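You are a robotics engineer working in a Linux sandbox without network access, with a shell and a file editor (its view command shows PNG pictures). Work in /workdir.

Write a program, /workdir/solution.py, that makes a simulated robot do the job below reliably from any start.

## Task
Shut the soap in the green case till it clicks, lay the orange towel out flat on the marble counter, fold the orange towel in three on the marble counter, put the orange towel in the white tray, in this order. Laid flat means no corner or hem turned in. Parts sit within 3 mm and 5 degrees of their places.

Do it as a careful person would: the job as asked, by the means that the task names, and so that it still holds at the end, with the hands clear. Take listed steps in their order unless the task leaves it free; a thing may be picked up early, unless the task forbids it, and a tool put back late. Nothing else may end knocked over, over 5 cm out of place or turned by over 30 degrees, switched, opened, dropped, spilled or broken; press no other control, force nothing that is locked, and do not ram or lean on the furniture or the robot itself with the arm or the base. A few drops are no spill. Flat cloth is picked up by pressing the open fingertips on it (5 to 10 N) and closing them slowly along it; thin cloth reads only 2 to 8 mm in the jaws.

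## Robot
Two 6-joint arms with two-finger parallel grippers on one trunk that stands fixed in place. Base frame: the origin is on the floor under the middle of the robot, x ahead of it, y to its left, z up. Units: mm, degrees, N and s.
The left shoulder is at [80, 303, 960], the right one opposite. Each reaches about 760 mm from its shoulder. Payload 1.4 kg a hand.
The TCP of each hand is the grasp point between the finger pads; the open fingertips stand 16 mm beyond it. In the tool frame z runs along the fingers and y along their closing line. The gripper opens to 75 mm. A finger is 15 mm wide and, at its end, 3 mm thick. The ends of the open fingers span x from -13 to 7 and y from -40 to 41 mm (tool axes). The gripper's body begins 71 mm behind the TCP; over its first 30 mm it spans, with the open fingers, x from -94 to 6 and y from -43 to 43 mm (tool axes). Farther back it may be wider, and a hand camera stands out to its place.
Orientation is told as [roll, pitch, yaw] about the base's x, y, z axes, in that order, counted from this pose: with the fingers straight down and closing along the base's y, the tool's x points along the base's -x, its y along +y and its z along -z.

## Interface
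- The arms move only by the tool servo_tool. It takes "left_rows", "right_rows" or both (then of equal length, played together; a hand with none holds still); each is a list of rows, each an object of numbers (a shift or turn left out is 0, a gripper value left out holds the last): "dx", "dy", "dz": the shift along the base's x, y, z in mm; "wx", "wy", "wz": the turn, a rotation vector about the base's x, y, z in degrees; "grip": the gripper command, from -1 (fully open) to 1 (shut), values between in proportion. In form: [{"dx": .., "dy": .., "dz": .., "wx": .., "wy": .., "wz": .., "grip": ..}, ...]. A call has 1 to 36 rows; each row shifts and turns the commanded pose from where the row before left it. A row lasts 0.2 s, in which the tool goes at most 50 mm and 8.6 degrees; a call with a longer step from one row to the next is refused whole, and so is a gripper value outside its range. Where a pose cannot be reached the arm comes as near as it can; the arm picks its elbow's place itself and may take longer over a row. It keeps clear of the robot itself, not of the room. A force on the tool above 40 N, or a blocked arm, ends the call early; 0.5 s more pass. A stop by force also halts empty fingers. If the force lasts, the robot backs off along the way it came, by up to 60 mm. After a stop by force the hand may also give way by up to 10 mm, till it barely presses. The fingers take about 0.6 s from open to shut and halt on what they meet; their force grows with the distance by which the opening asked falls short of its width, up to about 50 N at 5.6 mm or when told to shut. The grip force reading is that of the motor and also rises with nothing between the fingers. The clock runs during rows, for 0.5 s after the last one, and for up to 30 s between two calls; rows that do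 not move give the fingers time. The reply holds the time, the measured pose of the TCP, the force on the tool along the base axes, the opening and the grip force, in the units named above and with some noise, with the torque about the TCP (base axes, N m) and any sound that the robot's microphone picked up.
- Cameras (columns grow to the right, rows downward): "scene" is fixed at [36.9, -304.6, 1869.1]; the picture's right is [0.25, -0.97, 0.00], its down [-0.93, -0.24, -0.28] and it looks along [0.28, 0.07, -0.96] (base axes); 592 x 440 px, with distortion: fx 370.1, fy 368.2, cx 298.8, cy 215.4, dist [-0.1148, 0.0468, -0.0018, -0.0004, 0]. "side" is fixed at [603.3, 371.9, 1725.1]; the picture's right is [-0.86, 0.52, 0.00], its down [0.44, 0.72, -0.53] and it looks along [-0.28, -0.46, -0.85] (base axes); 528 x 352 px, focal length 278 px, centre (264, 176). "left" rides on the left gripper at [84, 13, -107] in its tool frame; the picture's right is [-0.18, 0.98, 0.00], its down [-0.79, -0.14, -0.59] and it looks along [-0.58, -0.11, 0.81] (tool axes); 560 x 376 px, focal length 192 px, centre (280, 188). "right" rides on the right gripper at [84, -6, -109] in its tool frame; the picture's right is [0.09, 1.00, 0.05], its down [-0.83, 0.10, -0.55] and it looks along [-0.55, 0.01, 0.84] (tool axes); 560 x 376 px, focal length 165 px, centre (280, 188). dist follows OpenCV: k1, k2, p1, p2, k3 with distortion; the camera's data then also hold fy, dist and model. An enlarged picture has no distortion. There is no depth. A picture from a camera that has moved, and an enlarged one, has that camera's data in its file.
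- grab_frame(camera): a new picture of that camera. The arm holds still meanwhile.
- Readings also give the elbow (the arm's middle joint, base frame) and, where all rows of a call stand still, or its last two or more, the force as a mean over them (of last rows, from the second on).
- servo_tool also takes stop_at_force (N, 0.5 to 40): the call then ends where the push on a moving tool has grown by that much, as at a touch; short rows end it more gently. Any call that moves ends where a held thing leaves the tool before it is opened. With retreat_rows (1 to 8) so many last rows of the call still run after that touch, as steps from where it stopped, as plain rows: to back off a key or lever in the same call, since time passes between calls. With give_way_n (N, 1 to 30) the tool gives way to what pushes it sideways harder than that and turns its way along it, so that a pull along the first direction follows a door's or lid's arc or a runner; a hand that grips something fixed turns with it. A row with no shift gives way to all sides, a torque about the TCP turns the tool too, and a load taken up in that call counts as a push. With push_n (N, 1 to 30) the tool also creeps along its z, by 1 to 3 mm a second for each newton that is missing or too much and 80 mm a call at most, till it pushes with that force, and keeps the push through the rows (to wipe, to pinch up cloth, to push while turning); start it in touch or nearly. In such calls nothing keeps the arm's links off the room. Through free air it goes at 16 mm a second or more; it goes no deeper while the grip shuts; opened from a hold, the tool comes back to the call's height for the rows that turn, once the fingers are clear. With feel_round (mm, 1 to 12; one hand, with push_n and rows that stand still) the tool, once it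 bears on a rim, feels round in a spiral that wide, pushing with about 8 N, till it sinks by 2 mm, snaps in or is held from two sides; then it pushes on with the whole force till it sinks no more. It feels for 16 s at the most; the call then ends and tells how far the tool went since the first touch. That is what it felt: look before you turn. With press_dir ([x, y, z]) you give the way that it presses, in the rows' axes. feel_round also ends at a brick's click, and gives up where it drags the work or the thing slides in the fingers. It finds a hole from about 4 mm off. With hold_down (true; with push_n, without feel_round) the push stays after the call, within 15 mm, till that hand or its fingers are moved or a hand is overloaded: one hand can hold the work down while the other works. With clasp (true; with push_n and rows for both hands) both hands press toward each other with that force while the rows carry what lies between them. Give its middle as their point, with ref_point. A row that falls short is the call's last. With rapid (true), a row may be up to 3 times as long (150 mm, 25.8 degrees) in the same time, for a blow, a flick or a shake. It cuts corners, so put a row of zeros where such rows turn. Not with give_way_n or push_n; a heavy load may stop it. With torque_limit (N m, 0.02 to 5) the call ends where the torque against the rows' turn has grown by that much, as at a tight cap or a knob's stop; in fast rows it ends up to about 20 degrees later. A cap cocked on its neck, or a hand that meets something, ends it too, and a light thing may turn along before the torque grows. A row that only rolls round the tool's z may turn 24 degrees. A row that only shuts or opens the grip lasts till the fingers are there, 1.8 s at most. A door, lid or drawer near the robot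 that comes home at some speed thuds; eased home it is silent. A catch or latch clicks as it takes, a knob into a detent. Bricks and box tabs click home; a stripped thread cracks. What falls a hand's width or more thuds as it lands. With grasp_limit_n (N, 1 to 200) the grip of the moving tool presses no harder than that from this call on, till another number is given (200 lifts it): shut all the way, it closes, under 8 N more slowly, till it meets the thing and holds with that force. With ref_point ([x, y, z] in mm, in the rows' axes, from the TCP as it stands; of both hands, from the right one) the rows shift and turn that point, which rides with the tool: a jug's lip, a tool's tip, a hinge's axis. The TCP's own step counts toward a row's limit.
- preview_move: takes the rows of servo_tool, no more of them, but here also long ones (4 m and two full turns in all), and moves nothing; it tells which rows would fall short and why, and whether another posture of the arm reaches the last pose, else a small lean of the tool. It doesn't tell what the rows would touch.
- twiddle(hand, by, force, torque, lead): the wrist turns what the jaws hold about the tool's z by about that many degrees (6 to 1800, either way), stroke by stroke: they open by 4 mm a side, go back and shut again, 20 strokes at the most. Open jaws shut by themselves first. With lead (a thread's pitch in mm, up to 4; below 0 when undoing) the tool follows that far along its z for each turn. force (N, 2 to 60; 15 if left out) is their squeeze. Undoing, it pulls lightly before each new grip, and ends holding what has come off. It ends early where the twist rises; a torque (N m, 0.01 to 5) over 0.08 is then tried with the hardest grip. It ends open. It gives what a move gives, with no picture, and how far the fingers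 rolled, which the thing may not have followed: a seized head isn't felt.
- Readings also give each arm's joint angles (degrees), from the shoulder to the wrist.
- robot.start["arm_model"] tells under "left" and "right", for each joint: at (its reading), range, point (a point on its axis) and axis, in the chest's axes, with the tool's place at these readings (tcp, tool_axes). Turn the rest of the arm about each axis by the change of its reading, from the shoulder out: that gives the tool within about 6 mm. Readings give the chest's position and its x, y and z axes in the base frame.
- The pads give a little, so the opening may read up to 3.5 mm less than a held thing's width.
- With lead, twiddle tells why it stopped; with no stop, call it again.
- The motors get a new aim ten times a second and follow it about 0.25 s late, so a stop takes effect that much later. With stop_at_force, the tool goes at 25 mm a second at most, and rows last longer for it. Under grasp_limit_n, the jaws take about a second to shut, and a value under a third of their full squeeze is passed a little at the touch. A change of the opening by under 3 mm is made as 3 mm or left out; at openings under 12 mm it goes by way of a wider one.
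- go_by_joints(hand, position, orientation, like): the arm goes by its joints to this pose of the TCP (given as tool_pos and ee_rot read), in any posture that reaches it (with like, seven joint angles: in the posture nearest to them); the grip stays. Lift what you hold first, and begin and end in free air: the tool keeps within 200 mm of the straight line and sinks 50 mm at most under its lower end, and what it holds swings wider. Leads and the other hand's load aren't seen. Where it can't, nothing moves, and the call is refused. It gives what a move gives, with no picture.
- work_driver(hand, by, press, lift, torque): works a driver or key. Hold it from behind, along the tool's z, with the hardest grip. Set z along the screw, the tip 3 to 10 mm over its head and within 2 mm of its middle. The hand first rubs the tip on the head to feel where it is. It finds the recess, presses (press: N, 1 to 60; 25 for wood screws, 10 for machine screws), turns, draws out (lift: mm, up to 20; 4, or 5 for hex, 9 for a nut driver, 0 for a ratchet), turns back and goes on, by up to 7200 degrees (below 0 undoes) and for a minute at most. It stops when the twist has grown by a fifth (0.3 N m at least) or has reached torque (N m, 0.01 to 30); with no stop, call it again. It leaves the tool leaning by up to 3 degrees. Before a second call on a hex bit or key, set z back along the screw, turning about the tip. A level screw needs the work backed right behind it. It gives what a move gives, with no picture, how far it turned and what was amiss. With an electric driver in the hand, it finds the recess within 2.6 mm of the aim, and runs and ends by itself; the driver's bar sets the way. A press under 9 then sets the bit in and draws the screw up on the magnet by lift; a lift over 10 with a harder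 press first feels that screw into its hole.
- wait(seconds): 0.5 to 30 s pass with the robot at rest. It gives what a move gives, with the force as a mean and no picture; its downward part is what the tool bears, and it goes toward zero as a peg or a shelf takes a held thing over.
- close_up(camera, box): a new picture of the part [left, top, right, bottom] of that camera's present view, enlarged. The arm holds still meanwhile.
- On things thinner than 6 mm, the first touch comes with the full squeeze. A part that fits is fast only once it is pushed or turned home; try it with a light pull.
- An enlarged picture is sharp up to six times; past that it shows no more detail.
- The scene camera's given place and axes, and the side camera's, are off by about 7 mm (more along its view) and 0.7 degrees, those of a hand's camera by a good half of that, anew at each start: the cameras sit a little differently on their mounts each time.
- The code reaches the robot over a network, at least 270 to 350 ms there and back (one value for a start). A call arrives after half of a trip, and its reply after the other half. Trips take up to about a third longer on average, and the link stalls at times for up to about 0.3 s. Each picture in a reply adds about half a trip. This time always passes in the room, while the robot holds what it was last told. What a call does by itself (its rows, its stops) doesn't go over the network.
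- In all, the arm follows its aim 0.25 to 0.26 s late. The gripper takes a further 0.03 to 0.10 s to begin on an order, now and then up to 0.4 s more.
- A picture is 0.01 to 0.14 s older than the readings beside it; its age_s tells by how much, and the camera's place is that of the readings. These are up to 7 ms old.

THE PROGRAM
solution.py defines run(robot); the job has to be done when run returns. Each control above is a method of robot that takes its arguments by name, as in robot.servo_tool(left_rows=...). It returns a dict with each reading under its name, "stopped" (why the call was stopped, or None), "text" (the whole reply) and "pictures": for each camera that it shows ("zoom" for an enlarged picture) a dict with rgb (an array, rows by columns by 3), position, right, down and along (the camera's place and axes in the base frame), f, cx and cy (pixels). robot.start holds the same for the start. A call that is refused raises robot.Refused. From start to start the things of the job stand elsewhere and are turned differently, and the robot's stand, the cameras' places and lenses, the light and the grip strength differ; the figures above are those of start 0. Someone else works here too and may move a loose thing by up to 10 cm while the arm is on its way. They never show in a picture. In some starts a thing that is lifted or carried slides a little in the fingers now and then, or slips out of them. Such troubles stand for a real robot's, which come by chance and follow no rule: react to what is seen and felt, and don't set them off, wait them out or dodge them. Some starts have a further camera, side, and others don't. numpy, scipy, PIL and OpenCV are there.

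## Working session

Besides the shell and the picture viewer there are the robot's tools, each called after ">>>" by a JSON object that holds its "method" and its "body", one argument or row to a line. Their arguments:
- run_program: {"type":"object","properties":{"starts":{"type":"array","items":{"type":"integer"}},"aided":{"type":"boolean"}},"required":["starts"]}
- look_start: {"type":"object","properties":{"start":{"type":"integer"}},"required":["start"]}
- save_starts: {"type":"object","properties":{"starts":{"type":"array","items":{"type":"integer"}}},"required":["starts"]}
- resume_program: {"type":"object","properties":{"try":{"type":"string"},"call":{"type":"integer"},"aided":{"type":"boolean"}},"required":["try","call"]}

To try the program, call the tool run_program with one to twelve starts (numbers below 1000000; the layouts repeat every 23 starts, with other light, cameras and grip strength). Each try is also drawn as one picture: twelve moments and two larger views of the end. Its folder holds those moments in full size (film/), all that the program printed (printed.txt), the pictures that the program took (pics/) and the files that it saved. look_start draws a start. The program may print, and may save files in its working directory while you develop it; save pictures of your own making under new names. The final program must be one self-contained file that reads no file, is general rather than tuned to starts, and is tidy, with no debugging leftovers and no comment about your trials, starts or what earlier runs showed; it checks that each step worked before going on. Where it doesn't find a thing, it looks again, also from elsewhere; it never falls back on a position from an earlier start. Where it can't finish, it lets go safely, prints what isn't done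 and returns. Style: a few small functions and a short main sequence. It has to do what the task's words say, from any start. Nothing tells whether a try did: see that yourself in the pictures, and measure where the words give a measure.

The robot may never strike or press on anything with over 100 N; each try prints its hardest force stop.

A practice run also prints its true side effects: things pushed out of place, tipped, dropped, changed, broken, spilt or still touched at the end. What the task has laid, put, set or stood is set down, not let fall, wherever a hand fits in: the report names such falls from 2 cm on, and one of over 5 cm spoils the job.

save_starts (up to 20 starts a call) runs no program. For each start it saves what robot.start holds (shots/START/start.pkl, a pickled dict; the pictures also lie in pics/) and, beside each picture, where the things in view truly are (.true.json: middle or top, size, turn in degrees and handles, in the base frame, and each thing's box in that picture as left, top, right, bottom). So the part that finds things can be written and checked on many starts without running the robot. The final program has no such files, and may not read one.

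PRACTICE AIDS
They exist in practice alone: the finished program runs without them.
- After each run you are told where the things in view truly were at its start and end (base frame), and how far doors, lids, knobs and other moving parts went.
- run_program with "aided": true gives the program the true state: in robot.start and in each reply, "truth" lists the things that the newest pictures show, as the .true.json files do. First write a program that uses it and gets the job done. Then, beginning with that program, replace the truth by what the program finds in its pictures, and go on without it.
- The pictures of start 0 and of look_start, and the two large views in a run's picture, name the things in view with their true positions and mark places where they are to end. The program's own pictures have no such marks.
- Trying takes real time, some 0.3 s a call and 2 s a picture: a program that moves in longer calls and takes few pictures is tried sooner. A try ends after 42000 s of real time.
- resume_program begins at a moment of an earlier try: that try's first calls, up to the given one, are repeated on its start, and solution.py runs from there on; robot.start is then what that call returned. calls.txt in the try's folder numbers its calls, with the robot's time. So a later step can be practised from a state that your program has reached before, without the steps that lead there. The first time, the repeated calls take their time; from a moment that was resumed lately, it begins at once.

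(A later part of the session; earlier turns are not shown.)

```bash
cd /workdir; ls; wc -l src/*; cat src/head.txt; cat src/a_arm.py
```

```text
dev
pics
runs
shots
solution.py
src
src_bak1
src_bak2
src_bak3
src_bak4
src_bak5
start0
v
      0 src/__pycache__
    221 src/a_arm.py
    218 src/b_see.py
    221 src/c_counter.py
    362 src/d_towel.py
    144 src/e_fold.py
    444 src/f_soap.py
     50 src/g_main.py
      6 src/head.txt
   1666 total
"""Shuts the soap in its case, lays the towel out flat, folds it in three and puts it in the tray.

Things are found in top views made from the scene camera's pictures. Each hand learns where its fingertips
are in those views by matching the marble's veins in its own camera, and the counter's height by touch.
Lengths are in mm, angles in degrees and forces in N.
"""
from collections import namedtuple
from itertools import product

import cv2
import numpy as np
from scipy import ndimage, optimize
from scipy.spatial.transform import Rotation
from hooks import DBG

UP = np.array([0.0, 0.0, 1.0])
DOWN = np.diag([-1.0, 1.0, -1.0])            # tool axes with the fingers straight down
TIP = 16.0                                   # the fingertips stand this far beyond the TCP
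UPPER_ARM, FOREARM, WRIST, ELBOW_KINK = 264.0, 252.2, 74.0, 13.76
WRIST_TO_TIP = np.array([44.0, 0.0, 166.3 + TIP])
LOW = np.array([-140.0, -80.0, 30.0, -84.0, -84.0, -114.0])     # usable joint ranges
HIGH = np.array([140.0, 112.0, 165.0, 85.0, 84.0, 114.0])
HAND_BULK = np.array([[-35.0, 0, -67], [97, 0, -153]])          # its body and its camera, from the fingertips
TRUNK_EDGE = np.array([[121.0, -396, 833], [121, 396, 833]])    # the front of the plate that bears the arms
FRICTION = np.array([0.41, 0.8, 0.6, 0.55, 0.5, 0.38])          # how far each joint trails its command
BACKLASH = np.array([0.13, 0, 0, 0, 0, 0])                      # the part of this that its reading does not show
STIFFNESS = np.array([24.0, 24.0, 24.0, 12.0, 12.0, 12.0])      # N mm per degree squared


class Failed(Exception):
    """A step could not be done."""


# ---------------------------------------------------------------- geometry and arms

def rot(vector):
    return Rotation.from_rotvec(vector, degrees=True).as_matrix()


def rotvec(matrix):
    return Rotation.from_matrix(matrix).as_rotvec(degrees=True)


def unit(vector):
    return np.asarray(vector, float) / max(np.linalg.norm(vector), 1e-9)


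def heading(vector):
    return np.degrees(np.arctan2(vector[1], vector[0]))


def toward(degrees):
    return np.array([np.cos(np.radians(degrees)), np.sin(np.radians(degrees)), 0.0])


def wrapped(degrees, period=360):
    return (degrees + period / 2) % period - period / 2


def tool_axes(yaw, lean=0.0, lean_heading=None):
    """Fingers down and turned by yaw, then leaning so that they point toward lean_heading (or yaw)."""
    return rot(toward((yaw if lean_heading is None else lean_heading) - 90) * lean) @ rot(UP * yaw) @ DOWN


def arm_joints(tip, axes):
    """Joint angles that put the fingertips at tip, counted from the arm's root."""
    wrist = tip - axes @ WRIST_TO_TIP
    local = rot(-UP * heading(wrist)) @ axes
    pitch, swing = np.arctan2(local[0, 2], -local[2, 2]), np.arcsin(np.clip(local[1, 2], -1, 1))
    out, up = np.hypot(*wrist[:2]) - 20 - WRIST * np.sin(pitch), wrist[2] + WRIST * np.cos(pitch)
    bend = np.arccos(np.clip((out**2 + up**2 - UPPER_ARM**2 - FOREARM**2) / (2 * UPPER_ARM * FOREARM), -1, 0.965))
    shoulder = np.arctan2(out, up) - np.arctan2(FOREARM * np.sin(bend), UPPER_ARM + FOREARM * np.cos(bend))
    shoulder, bend, pitch, swing = np.degrees([shoulder, bend, pitch, swing])
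    roll = heading((rot([-swing, 0, 0]) @ rot([0, pitch, 0]) @ local @ DOWN)[:, 0])
    elbow = bend + ELBOW_KINK
    return np.array([heading(wrist), shoulder, elbow, 180 - pitch - shoulder - elbow, swing, roll])


def arm_pose(joints):
    """Place of the fingertips, counted from the arm's root, and the tool's axes."""
    turn, shoulder, elbow, wrist, swing, roll = joints
    angles = np.radians([shoulder, shoulder + elbow - ELBOW_KINK, shoulder + elbow + wrist])
    links = np.array([UPPER_ARM, FOREARM, WRIST])
    axes = rot(UP * turn) @ rot([0, shoulder + elbow + wrist - 180, 0]) @ rot([swing, 0, 0]) @ rot(UP * roll) @ DOWN
    return toward(turn) * (20 + links @ np.sin(angles)) + UP * (links @ np.cos(angles)) + axes @ WRIST_TO_TIP, axes


def grip_row(width):
    return {"grip": float(np.clip(1 - width / 37.5, -1, 1))}


class Arm:
    """One arm. Its poses are those of the fingertips; its moves make up for the friction in its joints."""

    def __init__(self, robot, side):
        self.robot, self.side, self.reply, self.heard = robot, side, robot.start, ""
        self.root = np.array([60.0, 300.0 if side == "left" else -300.0, 960.0])
        self.error = np.zeros(9)                             # of the joint readings and of the root's place
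        self.doubt = np.diag([1.0, 1, 1, 2, 2, 3, 12, 12, 12])**2
        self.lead = np.zeros(6)
        self.resync()

    def resync(self):
        """Takes the pose at which the arm has come to rest as its goal."""
        self.aim, self.goal, (self.bias, self.strain) = self.posture(), self.pose(), np.zeros((2, 6))
        self.sent = arm_pose(self.aim + self.lead)

    def reading(self, reply=None):
        reply = reply or self.reply
        axes = Rotation.from_euler("xyz", reply[self.side + "_ee_rot"], degrees=True).as_matrix() @ DOWN
        return reply[self.side + "_tool_pos"] + TIP * axes[:, 2] - self.root, axes

    def posture(self):
        return arm_joints(*self.reading()) - BACKLASH * self.lead / FRICTION

    def pose(self):
        return self.forward(self.posture())

    def width(self):
        return self.reply[self.side + "_gripper_width"]

    def joints(self, tip, axes):
        return arm_joints(tip - self.root - self.error[6:], axes) - self.error[:6]

    def forward(self, joints):
        tip, axes = arm_pose(joints + self.error[:6])
        return tip + self.root + self.error[6:], axes

    def correct(self, tip, axes, noise):
        """Learns from the pose at which the tool is seen to be, by one step of a Kalman filter."""
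        joints = self.posture()

        def miss(change):
            place, turn = self.forward(joints + change[:6])
            return np.r_[place + change[6:] - tip, rotvec(turn @ axes.T)]

        slope = np.array([miss(change) - miss(-change) for change in np.eye(9)]).T / 2
        doubt = self.doubt + np.diag([0.1] * 6 + [2.0] * 3)**2
        gain = doubt @ slope.T @ np.linalg.inv(slope @ doubt @ slope.T + np.diag([noise] * 3 + [0.4 * noise] * 3)**2)
        self.error -= gain @ miss(np.zeros(9))
        self.doubt = doubt - gain @ slope @ doubt
        self.goal = self.forward(self.aim)

    def room(self, tip, axes):
        """How much more than the robot demands the hand's body and camera keep from the trunk and the arm's root."""
        tip, axes = arm_pose(self.joints(tip, axes))
        points = self.root + tip + HAND_BULK @ axes.T
        gaps = np.linalg.norm(points - np.clip(points, *TRUNK_EDGE), axis=1) - [120, 60]
        return min(*gaps, np.linalg.norm(points[1] - self.root) - 88)

    def slack(self, tip, axes):
        """Degrees left to the nearest joint limit, or room left to the trunk; negative out of reach."""
        joints = self.joints(tip, axes)
        return min((joints - LOW).min(), (HIGH - joints).min(), self.room(tip, axes))

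    def rows_to(self, joints):
        tip, axes = arm_pose(np.clip(joints + self.lead + self.bias + self.strain, LOW - 1, HIGH + 1))
        step = np.r_[tip - self.sent[0] - TIP * (axes - self.sent[1])[:, 2], rotvec(axes @ self.sent[1].T)]
        count = int(max(np.linalg.norm(step[:3]) / 49, np.linalg.norm(step[3:]) / 8.5)) + 1
        self.sent = tip, axes
        return [dict(zip(("dx", "dy", "dz", "wx", "wy", "wz"), map(float, step / count)))] * count

    def through(self, postures):
        """Rows that take the joints through these postures."""
        rows = []
        for joints in np.clip(postures, LOW, HIGH):
            self.lead = np.clip(self.lead + 8 * (joints - self.aim), -FRICTION, FRICTION)
            self.aim = joints
            rows += self.rows_to(joints)
        self.goal = self.forward(self.aim)
        return rows

    def line(self, tip, axes=None, speed=200.0):
        """Rows for a straight move from the last goal."""
        shift, change = tip - self.goal[0], self.joints(tip, self.goal[1] if axes is None else axes) - self.aim
        count = int(max(np.linalg.norm(shift) / (0.2 * speed), np.abs(change).max() / 7)) + 1
        return self.through([self.joints(self.goal[0] + shift * s, self.forward(self.aim + change * s)[1])
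                             for s in np.arange(1, count + 1) / count])

    def bear_down(self, force):
        """Rows that make the fingertips press straight down with this force from now on."""
        levers = np.array([self.forward(self.aim + step)[0][2] for step in np.eye(6)]) - self.goal[0][2]
        self.strain = -force * levers / STIFFNESS
        return self.rows_to(self.aim)

    def swing_to(self, joints):
        """Rows for a move by the joints, for long ways through free air."""
        count = int(np.max(np.abs(joints - self.aim) / [6, 6, 6, 7, 7, 7.5])) + 1
        return self.through(np.linspace(self.aim, joints, count + 1)[1:])

    def play(self, rows, **options):
        return together([self], [rows], **options)

    def move(self, tip, axes=None, speed=200.0):
        return self.play(self.line(tip, axes, speed))

    def settle(self, within, tries=6):
        """Nudges the joints until the tool reads as being at its goal; tells whether nothing has stopped it."""
        for _ in range(tries):
            if np.linalg.norm(self.pose()[0] - self.goal[0]) < within:
                break
            error = self.aim - self.posture()
            lagging = error * self.lead > 0
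            self.bias = np.clip(self.bias + np.where(lagging, 0.8, 0.3) * error, -1.5, 1.5)
            self.lead = np.where(np.abs(error) > 0.1, np.sign(error) * FRICTION * np.where(lagging, 1, .8), self.lead)
            if not self.play(self.rows_to(self.aim) + [{}]):
                return False
        return True


def together(arms, row_lists, **options):
    """Runs rows on these arms at once; tells whether they ran to their end."""
    count = max(map(len, row_lists))
    for first in range(0, count, 36):
        rows = {arm.side + "_rows": (rows + [{}] * count)[first:min(first + 36, count)]
                for arm, rows in zip(arms, row_lists)}
        reply = arms[0].robot.servo_tool(**rows, **options)
        for arm in arms:
            arm.reply, arm.heard = reply, arm.heard + (reply.get("heard") or "")
        if "out of reach" in reply["text"]:
            DBG("stopped", reply, rows)
        if reply["stopped"] or "out of reach" in reply["text"] and "short by 0.0 mm" not in reply["text"]:
            DBG("stopped", reply)
            for arm in arms:
                arm.resync()
            return False
    return Truewc: src/__pycache__: Is a directory
```

```bash
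cd /workdir; cat src/d_towel.py
```

```text
from c_counter import *


# ---------------------------------------------------------------- the towel

Corner = namedtuple("Corner", "flaw place inward angle")
Oblong = namedtuple("Oblong", "middle yaw deep wide gap")
Pinch = namedtuple("Pinch", "flaw hand corner tip yaw lean opening turn")
CROWDED = 50                                 # the flaw of a pinch that is only made for want of any other


def cloth_corners(view):
    """The corners of the towel's outline, the cleanest right angles first."""
    edge = ndimage.gaussian_filter1d(outline(view.towel), 1.0, axis=0, mode="wrap")
    run = np.r_[0, np.cumsum(np.linalg.norm(np.diff(edge, axis=0), axis=1))]
    edge = view.place(np.column_stack([np.interp(np.arange(0, run[-1], 1 / view.step), run, c) for c in edge.T]))
    chord = np.linalg.norm(np.roll(edge, 14, 0) - np.roll(edge, -14, 0), axis=1)
    creases = ndimage.gaussian_gradient_magnitude(np.log(view.rgb[..., 1] + 6), 1.5)
    inner, corners = grown(view.towel, -5), []
    for i in np.flatnonzero((chord < 25) & (chord == ndimage.minimum_filter1d(chord, 21, mode="wrap"))):
        legs = [edge[(i + way * np.arange(3, 26)) % len(edge)] for way in (1, -1)]
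        ways = [unit(leg[-6:].mean(0) - leg[:6].mean(0)) for leg in legs]
        inward = unit(ways[0] + ways[1])
        near = inner & (np.linalg.norm(view.points - edge[i] - 25 * inward, axis=-1) < 20)
        if view.towel[np.linalg.norm(view.points - edge[i] - 8 * inward, axis=-1) < 2].sum() < 5 or near.sum() < 100:
            continue
        bow = sum(np.std(np.cross(leg - leg[0], way)[:, 2]) for leg, way in zip(legs, ways))
        angle = np.degrees(np.arccos(ways[0] @ ways[1]))
        flaw = abs(angle - 90) / 20 + bow / 1.5 + np.percentile(creases[near], 95) / 0.06
        corners.append(Corner(flaw, edge[i], heading(inward), angle))
    return sorted(corners, key=lambda corner: corner.flaw)


def farthest(view, direction):
    return view.cloth[np.argmax(view.cloth @ direction)]


def towel_end(view, place, flaw=1.5):
    """The end of the towel at this place of its outline, as a Corner."""
    near = view.cloth[np.linalg.norm(view.cloth - place, axis=1) < 55]
    return Corner(flaw, place, heading(near.mean(0) - place), 360 * len(near) * view.step**2 / (np.pi * 55**2))


def towel_ends(view):
    """The left and the right end of a towel that lies drawn out."""
    left = farthest(view, toward(90))
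    right = view.cloth[np.argmax(np.linalg.norm(view.cloth - left, axis=1))]
    return towel_end(view, left), towel_end(view, right)


def hidden_hem(view, start, end):
    """The share of the best nearly straight line between two corners along which no hem shows."""
    along, across = np.meshgrid(np.linspace(0.04, 0.96, 70), np.arange(-50.0, 51), indexing="ij")
    places = start + along[..., None] * (end - start) + across[..., None] * unit(np.cross(UP, end - start))
    tones = sample(blur(np.log(view.rgb[..., 1] + 6) - view.towel, 0.8), view.pixel(places))
    costs = np.clip(1.3 - np.abs(np.gradient(tones, axis=1)) / 0.04, 0, 1)
    costs[[0, -1]] += np.maximum(np.abs(across[0]) - 14, 0)
    total, bend = costs[0], 0.04 * np.subtract.outer(across[0], across[0])**2
    for cost in costs[1:]:
        total = cost + (total + bend).min(1)
    return total.min() / len(costs)


def crowding(counter, tip, yaw, lean):
    """How much is in the way of a pinch: the counter's edge, other things, the soap case, the tray's rim."""
    place, axes = counter.local(tip), rot(UP * (yaw - counter.yaw))
    count = int(place[0] < 3 + 22 * abs(axes[0, 1]))
    for points, behind in ((counter.things, 15), (counter.case, 170 if lean > 25 else 15), (counter.rim, 25)):
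        ahead, aside, _ = ((points - place) @ axes).T
        count += np.any((np.abs(aside) < 44) & (-behind < ahead) & (ahead < 40 - lean / 2))
    return count


def least_lean(hand, tip, yaw):
    """How far a hand turned to this yaw has to lean to set both fingertips down at tip; infinite if it cannot."""
    for lean in range(0, 41, 5):
        if min(hand.slack(tip + UP * rise, tool_axes(yaw, lean)) for rise in (-10, 50)) > 2:
            return lean
    return np.inf


def plan_pinch(counter, hand, corner, turn, goal):
    """The best Pinch at a corner that leaves the wrist room to turn it so far on the way to goal, or None."""
    tip, pointed, options = corner.place + 33 * toward(corner.inward), corner.angle < 75, []
    for yaw in heading(tip - hand.root) + np.arange(-110, 111, 10):
        lean, facing = least_lean(hand, tip, yaw), np.cos(np.radians(yaw - corner.inward))
        if lean < np.inf:
            flaw = (1 - facing**2) * (4.0 if pointed else 1.5) + 0.3 * max(facing, 0) + lean / 40
            flaw += CROWDED * crowding(counter, tip, yaw, lean)
            flaw += max(abs(yaw + turn - heading(goal - hand.root)) - 105, 0) / 40
            options.append(Pinch(flaw, hand, corner, tip, yaw, lean, 64 if pointed else 56, turn))
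    return min(options, key=lambda option: option.flaw, default=None)


def poise(counter, hand, tip, axes, opening):
    """Brings the fingertips, so far open, above a spot."""
    rows = hand.travel(tip + 60 * UP, axes)
    hand.play([rows[0] | grip_row(opening)] + rows[1:])
    hand.sight(counter.chart)


def press(hand, tip, axes=None):
    """Sets the fingertips down on the spot below them."""
    hand.move(tip + 25 * UP, axes, 100)
    hand.settle(2.5, 2)
    hand.move(tip - 5 * UP, axes, 50)
    DBG("press", hand, tip)


def pinch(counter, plan):
    """Presses the open fingertips on the cloth and shuts them along it; tells whether they hold it."""
    hand, axes = plan.hand, tool_axes(plan.yaw, plan.lean)
    poise(counter, hand, plan.tip, hand.leaning(plan.tip + 60 * UP, axes), plan.opening)
    press(hand, plan.tip, axes)
    if not hand.play([grip_row(plan.opening * share) for share in (0.75, 0.5, 0.25, 0)], grasp_limit_n=200):
        hand.play([grip_row(0)])
    DBG("shut", hand)
    return hand.width() > 2.4


def carry_rows(hand, tips, yaw):
    """Rows through these places of the fingertips, turning to upright at this yaw on the way."""
    start = hand.goal[1]
    tilt = unit(np.cross(-UP, start[:, 2])) * np.degrees(np.arccos(min(-start[2, 2], 1)))
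    first = hand.aim[0] + wrapped(heading((rot(-tilt) @ start)[:, 1]) - 90 - hand.aim[0])
    reach = heading(tips[-1] - hand.root)
    last = reach + np.clip((first if yaw is None else yaw) - reach, -112, 112)
    shares = np.arange(1, len(tips) + 1) / len(tips)
    turns = [rot(tilt * (1 - share)) @ tool_axes(first + (last - first) * share) for share in shares]
    return hand.through([hand.joints(tip, hand.leaning(tip, axes)) for tip, axes in zip(tips, turns)])


def carry(hands, *stations, yaws=None, speed=150.0):
    """Moves the fingertips of these hands in step through stations, each of which has a place for every hand."""
    rows = [[] for _ in hands]
    for tips in stations:
        count = 1 + int(max(np.linalg.norm(tip - hand.goal[0]) for hand, tip in zip(hands, tips)) / (0.2 * speed))
        for hand, tip, yaw, own in zip(hands, tips, yaws or [None, None], rows):
            own += carry_rows(hand, np.linspace(hand.goal[0], tip, max(count, 18 if yaws else 1) + 1)[1:], yaw)
    return together(hands, rows)


def let_go(hands):
    together(hands, [[grip_row(58)]] * len(hands))
    carry(hands, [hand.goal[0] + 90 * UP for hand in hands])


def trail(counter, hand):
    """The way along which this hand can best trail the hanging towel onto the counter."""
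    depth, side, _ = counter.local(hand.root)
    start = max(counter.end - 540, side - np.sqrt(max(690**2 - (100 - depth)**2, 0)))
    stop = min(counter.end - 65, side + np.sqrt(max(650**2 - (100 - depth)**2, 0)))
    return [counter.at(100, start + share * (stop - start), height)
            for share, height in ((0, 450), (0.22, 370), (0.82, 45), (1, 20))]


def trail_down(counter, hand, yaw):
    """Lifts the towel that the hand holds till it hangs free, and trails it onto the counter."""
    way = trail(counter, hand)
    carry([hand], way[:1], yaws=[yaw])
    carry([hand], way[1:2], way[2:3], speed=240)
    carry([hand], way[3:], yaws=[yaw - 90])
    let_go([hand])
    return way[-1:]


def put_down(counter, hands):
    """Lays the towel down if a hand still holds it, and frees the hands; returns where that hand lets go."""
    holder = next((hand for hand in hands[::-1] if 2 < hand.width() < 25 and counter.local(hand.goal[0])[2] > 60), None)
    for hand in hands:
        if hand is not holder:
            let_go([hand])
            park([hand])
    return trail_down(counter, holder, holder.yaw()) if holder else []


def draw_out(counter, hands, corners):
    """Lifts the towel by the best of these corners and trails it along the counter; returns where that is put down."""
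    options = []
    for hand, corner, lap in product(hands, corners, (-360, 0, 360)):
        way = trail(counter, hand)
        plan = plan_pinch(counter, hand, corner, wrapped(counter.yaw - corner.inward) + lap, way[0])
        if plan:
            options.append((corner.flaw + 0.4 * plan.flaw + max(380 - (way[-1] - way[0])[1], 0) / 30, plan))
    if not options:
        raise Failed("the towel is out of reach")
    _, plan = min(options, key=lambda option: option[0])
    lift = 150 if counter.local(plan.tip)[1] < counter.end else 380
    if pinch(counter, plan) and carry([plan.hand], [plan.tip + lift * UP]):
        return trail_down(counter, plan.hand, plan.yaw + plan.turn)
    return put_down(counter, [plan.hand])


def stretch(counter, plans):
    """Lifts two pinched corners and parts them till the cloth between is taut; returns half their distance."""
    hands, yaws, least = [plan.hand for plan in plans], [plan.yaw + plan.turn for plan in plans], np.inf
    for half in np.arange(np.linalg.norm(plans[0].tip - plans[1].tip) / 2 - 20, 225, 8):
        if not carry(hands, [counter.at(100, counter.middle + side, 280) for side in (half, -half)], yaws=yaws):
            return None
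        lag = 2 * half - np.linalg.norm(hands[0].pose()[0] - hands[1].pose()[0])
        least, yaws = min(least, lag), None
        DBG("say", "  |", round(2 * half), round(lag))
        if lag > least + 12:
            return half - (lag - least - 5) / 2
    return half


def sweep(counter, hand, side, toward_robot):
    """The way along which a hand, at this side of the counter, lays the hanging towel down."""
    far, (depth, own, _) = counter.far, counter.local(hand.root)
    if toward_robot:
        way = (far - 5, 260), (far - 5, 225), (far - 65, 185), (far - 190, 50), (far - 220, 20)
    else:
        inner, outer = (depth + np.sqrt(max(radius**2 - (side - own)**2, 0)) for radius in (150, 630))
        inner, outer = max(inner, -40), max(outer, 60)
        way = (inner, 250), (inner, 170), (min(far - 100, outer), 50), (min(far - 30, outer), 20)
    return [counter.at(depth, side, height) for depth, height in way]


def spread(counter, plans, toward_robot):
    """Stretches the towel between two corners and lays it down; returns where these are put down."""
    hands = [plan.hand for plan in plans]
    lifted = all(pinch(counter, plan) for plan in plans) and carry(hands, [hand.goal[0] + 100 * UP for hand in hands])
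    half = lifted and stretch(counter, plans)
    if half:
        sides = min(counter.middle, counter.end - 65 - half) + np.array([half, -half])
        stations = list(zip(*[sweep(counter, hand, side, toward_robot) for hand, side in zip(hands, sides)]))
        if carry(hands, *stations[:2]) and carry(hands, *stations[2:], speed=200):
            carry(hands, [tip - 18 * UP for tip in stations[-1]], speed=60)
            let_go(hands)
            return stations[-1]
    return put_down(counter, hands)


def lies_behind(left, right):
    """Whether the cloth runs away from the robot at the cleaner of these two corners."""
    return np.cross(right.place - left.place, toward(min(left, right, key=lambda corner: corner.flaw).inward))[2] > 0


def plan_pair(counter, hands, corners, inward):
    """Pinches for both hands at two corners that are to be turned till they point inward by this angle, or None."""
    plans = [plan_pinch(counter, hand, corner, wrapped(counter.yaw - sign * inward - corner.inward),
                        counter.at(100, counter.middle + sign * 165))
             for hand, corner, sign in zip(hands, corners, (1, -1))]
    return plans if all(plan and plan.flaw < CROWDED for plan in plans) else None


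def hem_pair(counter, hands, corners):
    """Pinches at the two ends of a long hem that lies free, or None."""
    options = []
    for left, right in product(corners, corners):
        way, flaws = right.place - left.place, sorted([left.flaw, right.flaw])
        if abs(np.linalg.norm(way) - LENGTH + 14) < 38 and way[1] < -150 and flaws[0] < 1.2 and flaws[1] < 1.6:
            hidden = hidden_hem(counter.view, left.place, right.place)
            DBG("say", "  pair", np.round([np.linalg.norm(way), 100 * hidden]))
            plans = hidden < 0.2 and plan_pair(counter, hands, (left, right), 45 if lies_behind(left, right) else 135)
            if plans:
                options.append((sum(flaws) + 5 * hidden + 0.3 * (plans[0].flaw + plans[1].flaw), plans))
    return min(options, key=lambda option: option[0], default=(0, None))[1]


def rectangle(counter):
    """The Oblong that the towel's outline makes; its gap is how far the cloth stays from the worst corner."""
    view, middle = counter.view, counter.view.cloth.mean(0)
    angle = counter.yaw + wrapped(cv2.minAreaRect(outline(view.towel))[2] - counter.yaw, 90)
    local = (view.cloth - middle) @ rot(UP * angle)
    size = np.sqrt(12) * local.std(0)
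    gap = max((size.sum() / 2 - (local @ [a, b, 0]).max()) / np.sqrt(2) for a in (1, -1) for b in (1, -1))
    return Oblong(middle, angle, size[0], size[1], gap)


def ripple(view):
    """How strongly ridges shade the towel: about 0.05 where it lies smooth."""
    weight, tone = np.float32(grown(view.towel, -6)), np.log(view.rgb[..., 1] + 6)
    fine, coarse = (blur(tone * weight, sigma) / (blur(weight, sigma) + 1e-3) for sigma in (2.5, 14))
    return np.percentile(np.abs(fine - coarse)[weight > 0], 99.5)


def poise_to_slide(counter, hand, spot, shift, opening):
    """Poises the hand over a spot. Far out it is shut and lies on its side, which keeps its camera off the counter."""
    reach = heading(spot - hand.root)
    ways = [(tool_axes(reach, lean), opening) for lean in range(5, 36, 5)]
    ways += [(tool_axes(reach + 80, lean, reach), 0) for lean in range(10, 66, 5)]
    places = spot - 20 * UP, spot + 25 * UP, spot + shift - 20 * UP, spot + shift + 25 * UP
    reaching = (way for way in ways if min(hand.slack(tip, way[0]) for tip in places) > 3)
    poise(counter, hand, spot, *next(reaching, ways[-1]))


def slide(hand, spot, shift, force):
    """Presses on the thing at the spot below the fingertips and slides it, for as long as they stay on it."""
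    press(hand, spot)
    goal, left = hand.pose()[0] + shift, np.linalg.norm(shift)
    going = hand.play(hand.bear_down(force) + [{}])
    while going and left > 4 and (hand.goal[0] - goal) @ unit(shift) < 40 and hand.pose()[0][2] > spot[2] - 10:
        jammed = np.linalg.norm(hand.reply[hand.side + "_contact_force"]) > 15 + force
        DBG("say", "  |", hand.reply[hand.side + "_contact_force"], round(left))
        going = hand.move(hand.goal[0] + (2.5 * UP if jammed else min(left + 4, 10) * unit(shift)), speed=55)
        left = (goal - hand.pose()[0]) @ unit(shift)
    DBG("true", hand, "slid")
    hand.play(hand.line(np.r_[hand.pose()[0][:2], hand.goal[0][2]]) + hand.bear_down(0) + hand.rise())


def smooth(counter, hands, shape):
    """Slides a hem of the spread towel outward where it is rucked up or overhangs; tells whether there was need."""
    (depths, sides, _), pulls = counter.local(counter.view.cloth).T, []
    for offset, weight in ((0, 1.4), (150, 1), (-150, 1)):
        side = sides.mean() + offset
        near, far = np.percentile(depths[np.abs(sides - side) < 25], [0.5, 99.5])
        lack = max(min(WIDTH + 6 - (far - near), 120 * (ripple(counter.view) - 0.08)), 0)
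        overhang = WIDTH - far if near < -3 else 0
        pulls.append((weight, min(counter.far - far, lack + overhang), counter.at(far - 30, side), 1))
        pulls.append((weight * 0.8, min(near + 12, lack), counter.at(near + 35, side), -1))
    _, length, spot, sign = max(pulls, key=lambda pull: pull[0] * pull[1])
    if length > 7:
        hand, shift = nearest(hands, spot), sign * length * toward(shape.yaw)
        DBG("say", "  smooth", sign * length.round())
        poise_to_slide(counter, hand, spot, shift, 50)
        slide(hand, spot, shift, 4)
    return length > 7


def open_further(counter, hands, held, by_hem, stuck):
    """Spreads the towel by a free hem or by its ends, or else draws it out; returns where it was let go.

    The corners by which it was last held count as second best, or not at all if that left it stuck."""
    view, corners = counter.view, cloth_corners(counter.view)
    for tip in held:
        for i in np.flatnonzero([np.linalg.norm(corner.place - tip) < 70 for corner in corners])[:1]:
            corners[i] = corners[i]._replace(flaw=np.clip(corners[i].flaw, 1.3 if stuck else 1.1, 1.5))
    pair, ends = by_hem and hem_pair(counter, hands, corners), towel_ends(view)
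    if pair:
        return spread(counter, pair, lies_behind(*[plan.corner for plan in pair]))
    if len(held) == 1:
        pair = np.linalg.norm(ends[0].place - ends[1].place) > 350 and plan_pair(counter, hands, ends, 90)
        if pair:
            return spread(counter, pair, False)
        corners.append(ends[1]._replace(flaw=0))
    corners += [towel_end(view, farthest(view, toward(way)), 5) for way in range(0, 360, 60)]
    corners.append(Corner(9, view.cloth.mean(0) - 33 * toward(0), 0, 180))
    return draw_out(counter, hands, [corner for corner in corners
                                     if all(np.linalg.norm(corner.place - tip) > 70 for tip in held)])


def lay_out(counter, hands):
    """Works at the towel until it lies flat."""
    held, strokes, spreads, before = [], 0, 0, 0.0
    for attempt in range(DBG("tries", 40)):
        view, shape = counter.look(), rectangle(counter)
        share = len(view.cloth) / (LENGTH * WIDTH)
        DBG("look", counter)
        spread_out = share > 0.72 and shape.gap < 25 and shape.wide > LENGTH - 30
        if spread_out and strokes < 4 and smooth(counter, hands, shape):
            strokes += 1
        elif share > 0.96 and shape.gap < 12 and ripple(view) < 0.13 + 0.003 * attempt:
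            return
        else:
            by_hem = spreads < 6 and (share > 1.1 * before or share > 0.8)
            held, strokes = open_further(counter, hands, held, by_hem, share < 1.03 * before), 0
            spreads, before = 0 if len(held) == 1 else spreads + 1, share * (len(held) == 2)
    raise Failed("the towel does not lie flat")
```

```bash
cd /workdir; cat src/e_fold.py src/g_main.py
```

```text
from d_towel import *


# ---------------------------------------------------------------- folding, and the tray

TRAY = np.array([305.0, 205.0, 25.0])


def turn_over(counter, hands, spot, goal):
    """Pinches the cloth between a spot and the hem behind it, and lays that spot face down at goal."""
    way, radius = toward(heading(goal - spot)), np.linalg.norm(goal - spot) / 2
    options = [(least_lean(hand, spot - 22 * way, yaw) + abs(skew) + np.linalg.norm(goal - hand.root) / 10, hand, yaw)
               for hand, skew in product(hands, (0, -15, 15, -30, 30))
               for yaw in [counter.yaw + wrapped(heading(way) + 90 - counter.yaw, 180) + skew]]
    flaw, hand, yaw = min(options, key=lambda option: option[0])
    if flaw == np.inf:
        return False
    axes, shares = tool_axes(yaw, least_lean(hand, spot - 22 * way, yaw)), np.arange(1, 21) / 20
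    poise(counter, hand, spot - 22 * way, axes, 46)
    press(hand, spot - 22 * way)
    rows = hand.line(hand.goal[0] + 22 * way, speed=20)
    hand.play([row | grip_row(width) for row, width in zip(rows, np.linspace(40, 0, len(rows)))] + [grip_row(0)])
    DBG("shut", hand)
    tips = [spot + share * (goal - spot) + 0.65 * radius * np.sin(np.pi * share) * UP for share in shares]
    postures = [hand.joints(tip, hand.leaning(tip, rot(np.cross(UP, way) * 55 * share) @ axes))
                for tip, share in zip(tips, shares)]
    carried = hand.width() > 2.4 and hand.play(hand.through(postures))
    hand.play([grip_row(36)] + hand.line(hand.goal[0] + 40 * way * carried + 40 * UP, speed=100))
    carry([hand], [hand.goal[0] + 50 * UP])
    return carried


def has_thirds(shape, thirds, leeway=1.0):
    """Whether the towel's outline is a neat oblong of so many thirds of its length."""
    misfit = max(abs(shape.deep - WIDTH - 10), abs(shape.wide - thirds * LENGTH / 3 - 3))
    return max(shape.gap / 16, misfit / 25) < leeway


def fold_flap(counter, hands, turn, thirds, bare, height):
    """Folds one end of the towel in, corner by corner, till so many thirds are left; tells whether they are.

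    The flap goes the way of this turn from the counter's depth, and leaves so much of the towel bare."""
    started = False
    for _ in range(5):
        view, shape = counter.view, rectangle(counter)
        DBG("look", counter)
        if has_thirds(shape, thirds + 1):
            way, away = toward(shape.yaw + turn), toward(shape.yaw)
            corner = shape.middle - shape.wide / 2 * way - shape.deep / 2 * away
            spot = corner + 40 * way + max(15, 8 - counter.local(corner)[0]) * away
            started = turn_over(counter, hands, spot, corner + (shape.wide - bare - 50) * way + 5 * away + height * UP)
        elif started and not has_thirds(shape, thirds):
            near, far = farthest(view, way - away), farthest(view, way + away)
            way, away = toward(heading(far - near) + turn), unit(far - near)
            loose = towel_end(view, farthest(view, -way))
            turn_over(counter, hands, loose.place + 42 * toward(loose.inward),
                      far - (bare + 42) * way - 26 * away + height * UP)
        else:
            break
        counter.look()
    return has_thirds(rectangle(counter), thirds)


def fold_in_three(counter, hands):
    return fold_flap(counter, hands, -90, 2, LENGTH / 3 + 17, 35) and fold_flap(counter, hands, 90, 1, 4, 45)


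def find_tray(counter):
    """The middle of the tray's floor and the heading of its long side: a plain white oblong with a sharp rim."""
    for view in counter.views(counter.at(190, counter.end + 270, TRAY[2]), 330, 2.5):
        bright, red, yellow = shades(view.rgb, counter.behind_edge(view))
        warm = red + yellow
        veined = blur(np.abs(blur(warm, 0.8) - blur(warm, 3.2)), 1.6)
        white = (view.seen & (bright > -0.4) & (warm > -0.25)) * np.clip(0.5 - 10 * warm, 0, 1)
        plain = np.where(view.under_towel(counter.view), 0.6, white / (1 + (veined / 0.008)**2))
        score, middle, yaw = find_oblong(view, plain, TRAY, counter.yaw + np.arange(-30, 31, 1.5))
        DBG("say", "tray", counter.local(middle), yaw, round(score, 3))
        if score > 0.011:
            middle = view.lowered(middle, counter.origin[2] + TRAY[2])
            corners = middle + TRAY / 2 * [[1, 1, 0], [1, -1, 0], [-1, -1, 0], [-1, 1, 0]] @ rot(-UP * yaw)
            counter.rim = counter.local(np.linspace(corners, np.roll(corners, 1, 0), 30).reshape(-1, 3))
            return middle - (TRAY[2] - 4) * UP, yaw
    raise Failed("the tray is not in sight")


def plan_stack(hands, shape, goal, goal_yaw):
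    """The best Pinch across the near end of the folded towel for laying it at goal, or None."""
    tip, options = shape.middle + (63 - shape.deep / 2) * toward(shape.yaw) + 6 * UP, []
    for hand, across, flip, lean in product(hands, (90, -90, 75, -75), (0, 180), range(0, 31, 5)):
        yaw, turn, end = shape.yaw + across, goal_yaw + flip - shape.yaw, goal - 50 * toward(goal_yaw + flip)
        last = tool_axes(yaw + turn, lean)
        leaned = hand.leaning(end, last)
        tilt = np.linalg.norm(rotvec(leaned @ last.T))
        slack = min(hand.slack(tip - 15 * UP, tool_axes(yaw, lean)), hand.slack(end, leaned))
        if tilt < min(35 - lean, 12) and slack > 1:
            options.append(Pinch(lean + 2 * tilt + flip / 10 - 1.5 * abs(across), hand, None, tip, yaw, lean, 70, turn))
    return min(options, key=lambda option: option.flaw, default=None)


def move_stack(counter, plan, shape, goal):
    """Lifts the folded towel by one end and lays it down at goal from its other end on.

    A step back spreads the short end, and the fingers stroke their pinch out as they open."""
    hand, away = plan.hand, toward(shape.yaw + plan.turn)
    first, last = (tool_axes(plan.yaw + turn, plan.lean) for turn in (0, plan.turn))

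    def go(tip, axes, speed=150):
        return hand.line(tip, hand.leaning(tip, axes), speed)

    if pinch(counter, plan) and hand.width() > 7:
        rows = go(plan.tip + 50 * toward(shape.yaw) + 110 * UP, first)
        rows += go(plan.tip + 90 * toward(shape.yaw) + 265 * UP, first) + go(goal + 20 * away + 265 * UP, last)
        for along, height in ((110, 195), (82, 145), (-24, 60), (18, 14), (-52, 8), (-52, -8)):
            rows += go(goal + along * away + height * UP, last, 100 if height > 50 else 60)
        if hand.play(rows):
            rows = hand.line(hand.goal[0] - 25 * away + 6 * UP, rot(np.cross(away, UP) * 12) @ last, speed=15)
            hand.play([row | grip_row(width) for row, width in zip(rows, np.linspace(14, 72, len(rows)))])
    hand.play([grip_row(72)] + hand.rise(hand.goal[0][2] + 90))


def put_in_tray(counter, hands):
    """Lays the folded towel in the tray, and by its other end again if need be; tells whether it lies there neatly.

    Where neither hand reaches both it and the tray, it is first laid where the other hand can take over."""
    ends = [counter.yaw]
    for attempt in range(8):
        shape, (goal, yaw) = rectangle(counter), find_tray(counter)
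        DBG("look", counter)
        inside = np.all(np.abs((counter.view.cloth - goal) @ rot(UP * yaw)) < TRAY / 2)
        if inside and has_thirds(shape, 1, min(0.72 + 0.12 * attempt, 1.2)):
            return True
        middle = counter.view.lowered(shape.middle, LEVEL + 15) - 15 * UP
        shapes = [shape._replace(middle=middle, yaw=end + wrapped(shape.yaw - end, 180)) for end in ends]
        goals = (goal, yaw), (counter.at(130, counter.end - 80), counter.yaw)
        moves = [(plan_stack(hands, end, *place), end, place[0]) for place, end in product(goals, shapes)]
        move = next((move for move in moves if move[0]), None)
        if not (move and has_thirds(shape, 1, 2.2)):
            break
        move_stack(counter, *move)
        ends = move[1].yaw + move[0].turn + np.array([180, 0])
        counter.look()
    return False


from f_soap import *


# ---------------------------------------------------------------- the job

def calibrate(counter, hand):
    """Calibrates a hand over the nearest bare spot of the marble, or over another if that fails."""
    heap = counter.local(counter.view.cloth)[:, 1].max()
    side = min(max(counter.local(hand.root)[1], heap + 110), counter.end - 95)
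    inward = np.sign(heap + counter.end - 2 * side)
    spots = [counter.at(depth, side + inward * step) for depth, step in ((70, 0), (100, 30), (50, 60))]
    if not any(hand.calibrate(counter, spot) for spot in spots):
        raise Failed(f"the {hand.side} hand does not find its bearings")
    park([hand])


def stow_towel(counter, hands):
    """Lays the towel flat, folds it and puts it in the tray, starting over where it comes undone."""
    counter.find_room()
    for _ in range(DBG("rounds", 4)):
        lay_out(counter, hands)
        if fold_in_three(counter, hands) and put_in_tray(counter, hands):
            return
    raise Failed("the towel does not stay folded")


def give_up(hands):
    """Sets down whatever the hands hold, opens them and takes them away."""
    for hand in hands:
        hand.resync()
    holding = [hand for hand in hands if hand.width() > 2 and hand.reply[hand.side + "_grasp_force"] > 5]
    if holding:
        carry(holding, [np.r_[hand.goal[0][:2], LEVEL + 10] for hand in holding], speed=60)
        together(holding, [[grip_row(75)]] * len(holding))
    park(hands)


def run(robot):
    hands = Hand(robot, "left"), Hand(robot, "right")
    left_to_do = ["shutting the soap in its case", "laying the towel flat, folding it and putting it in the tray"]
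    try:
        counter = Counter(robot, hands)
        for hand in hands:
            calibrate(counter, hand)
        for step in (shut_soap, stow_towel):
            step(counter, hands)
            print("Done:", left_to_do.pop(0))
    except (Failed, robot.Refused) as reason:
        print(f"Stopped: {reason}. Not done: {'; '.join(left_to_do)}.")
        give_up(hands)
```

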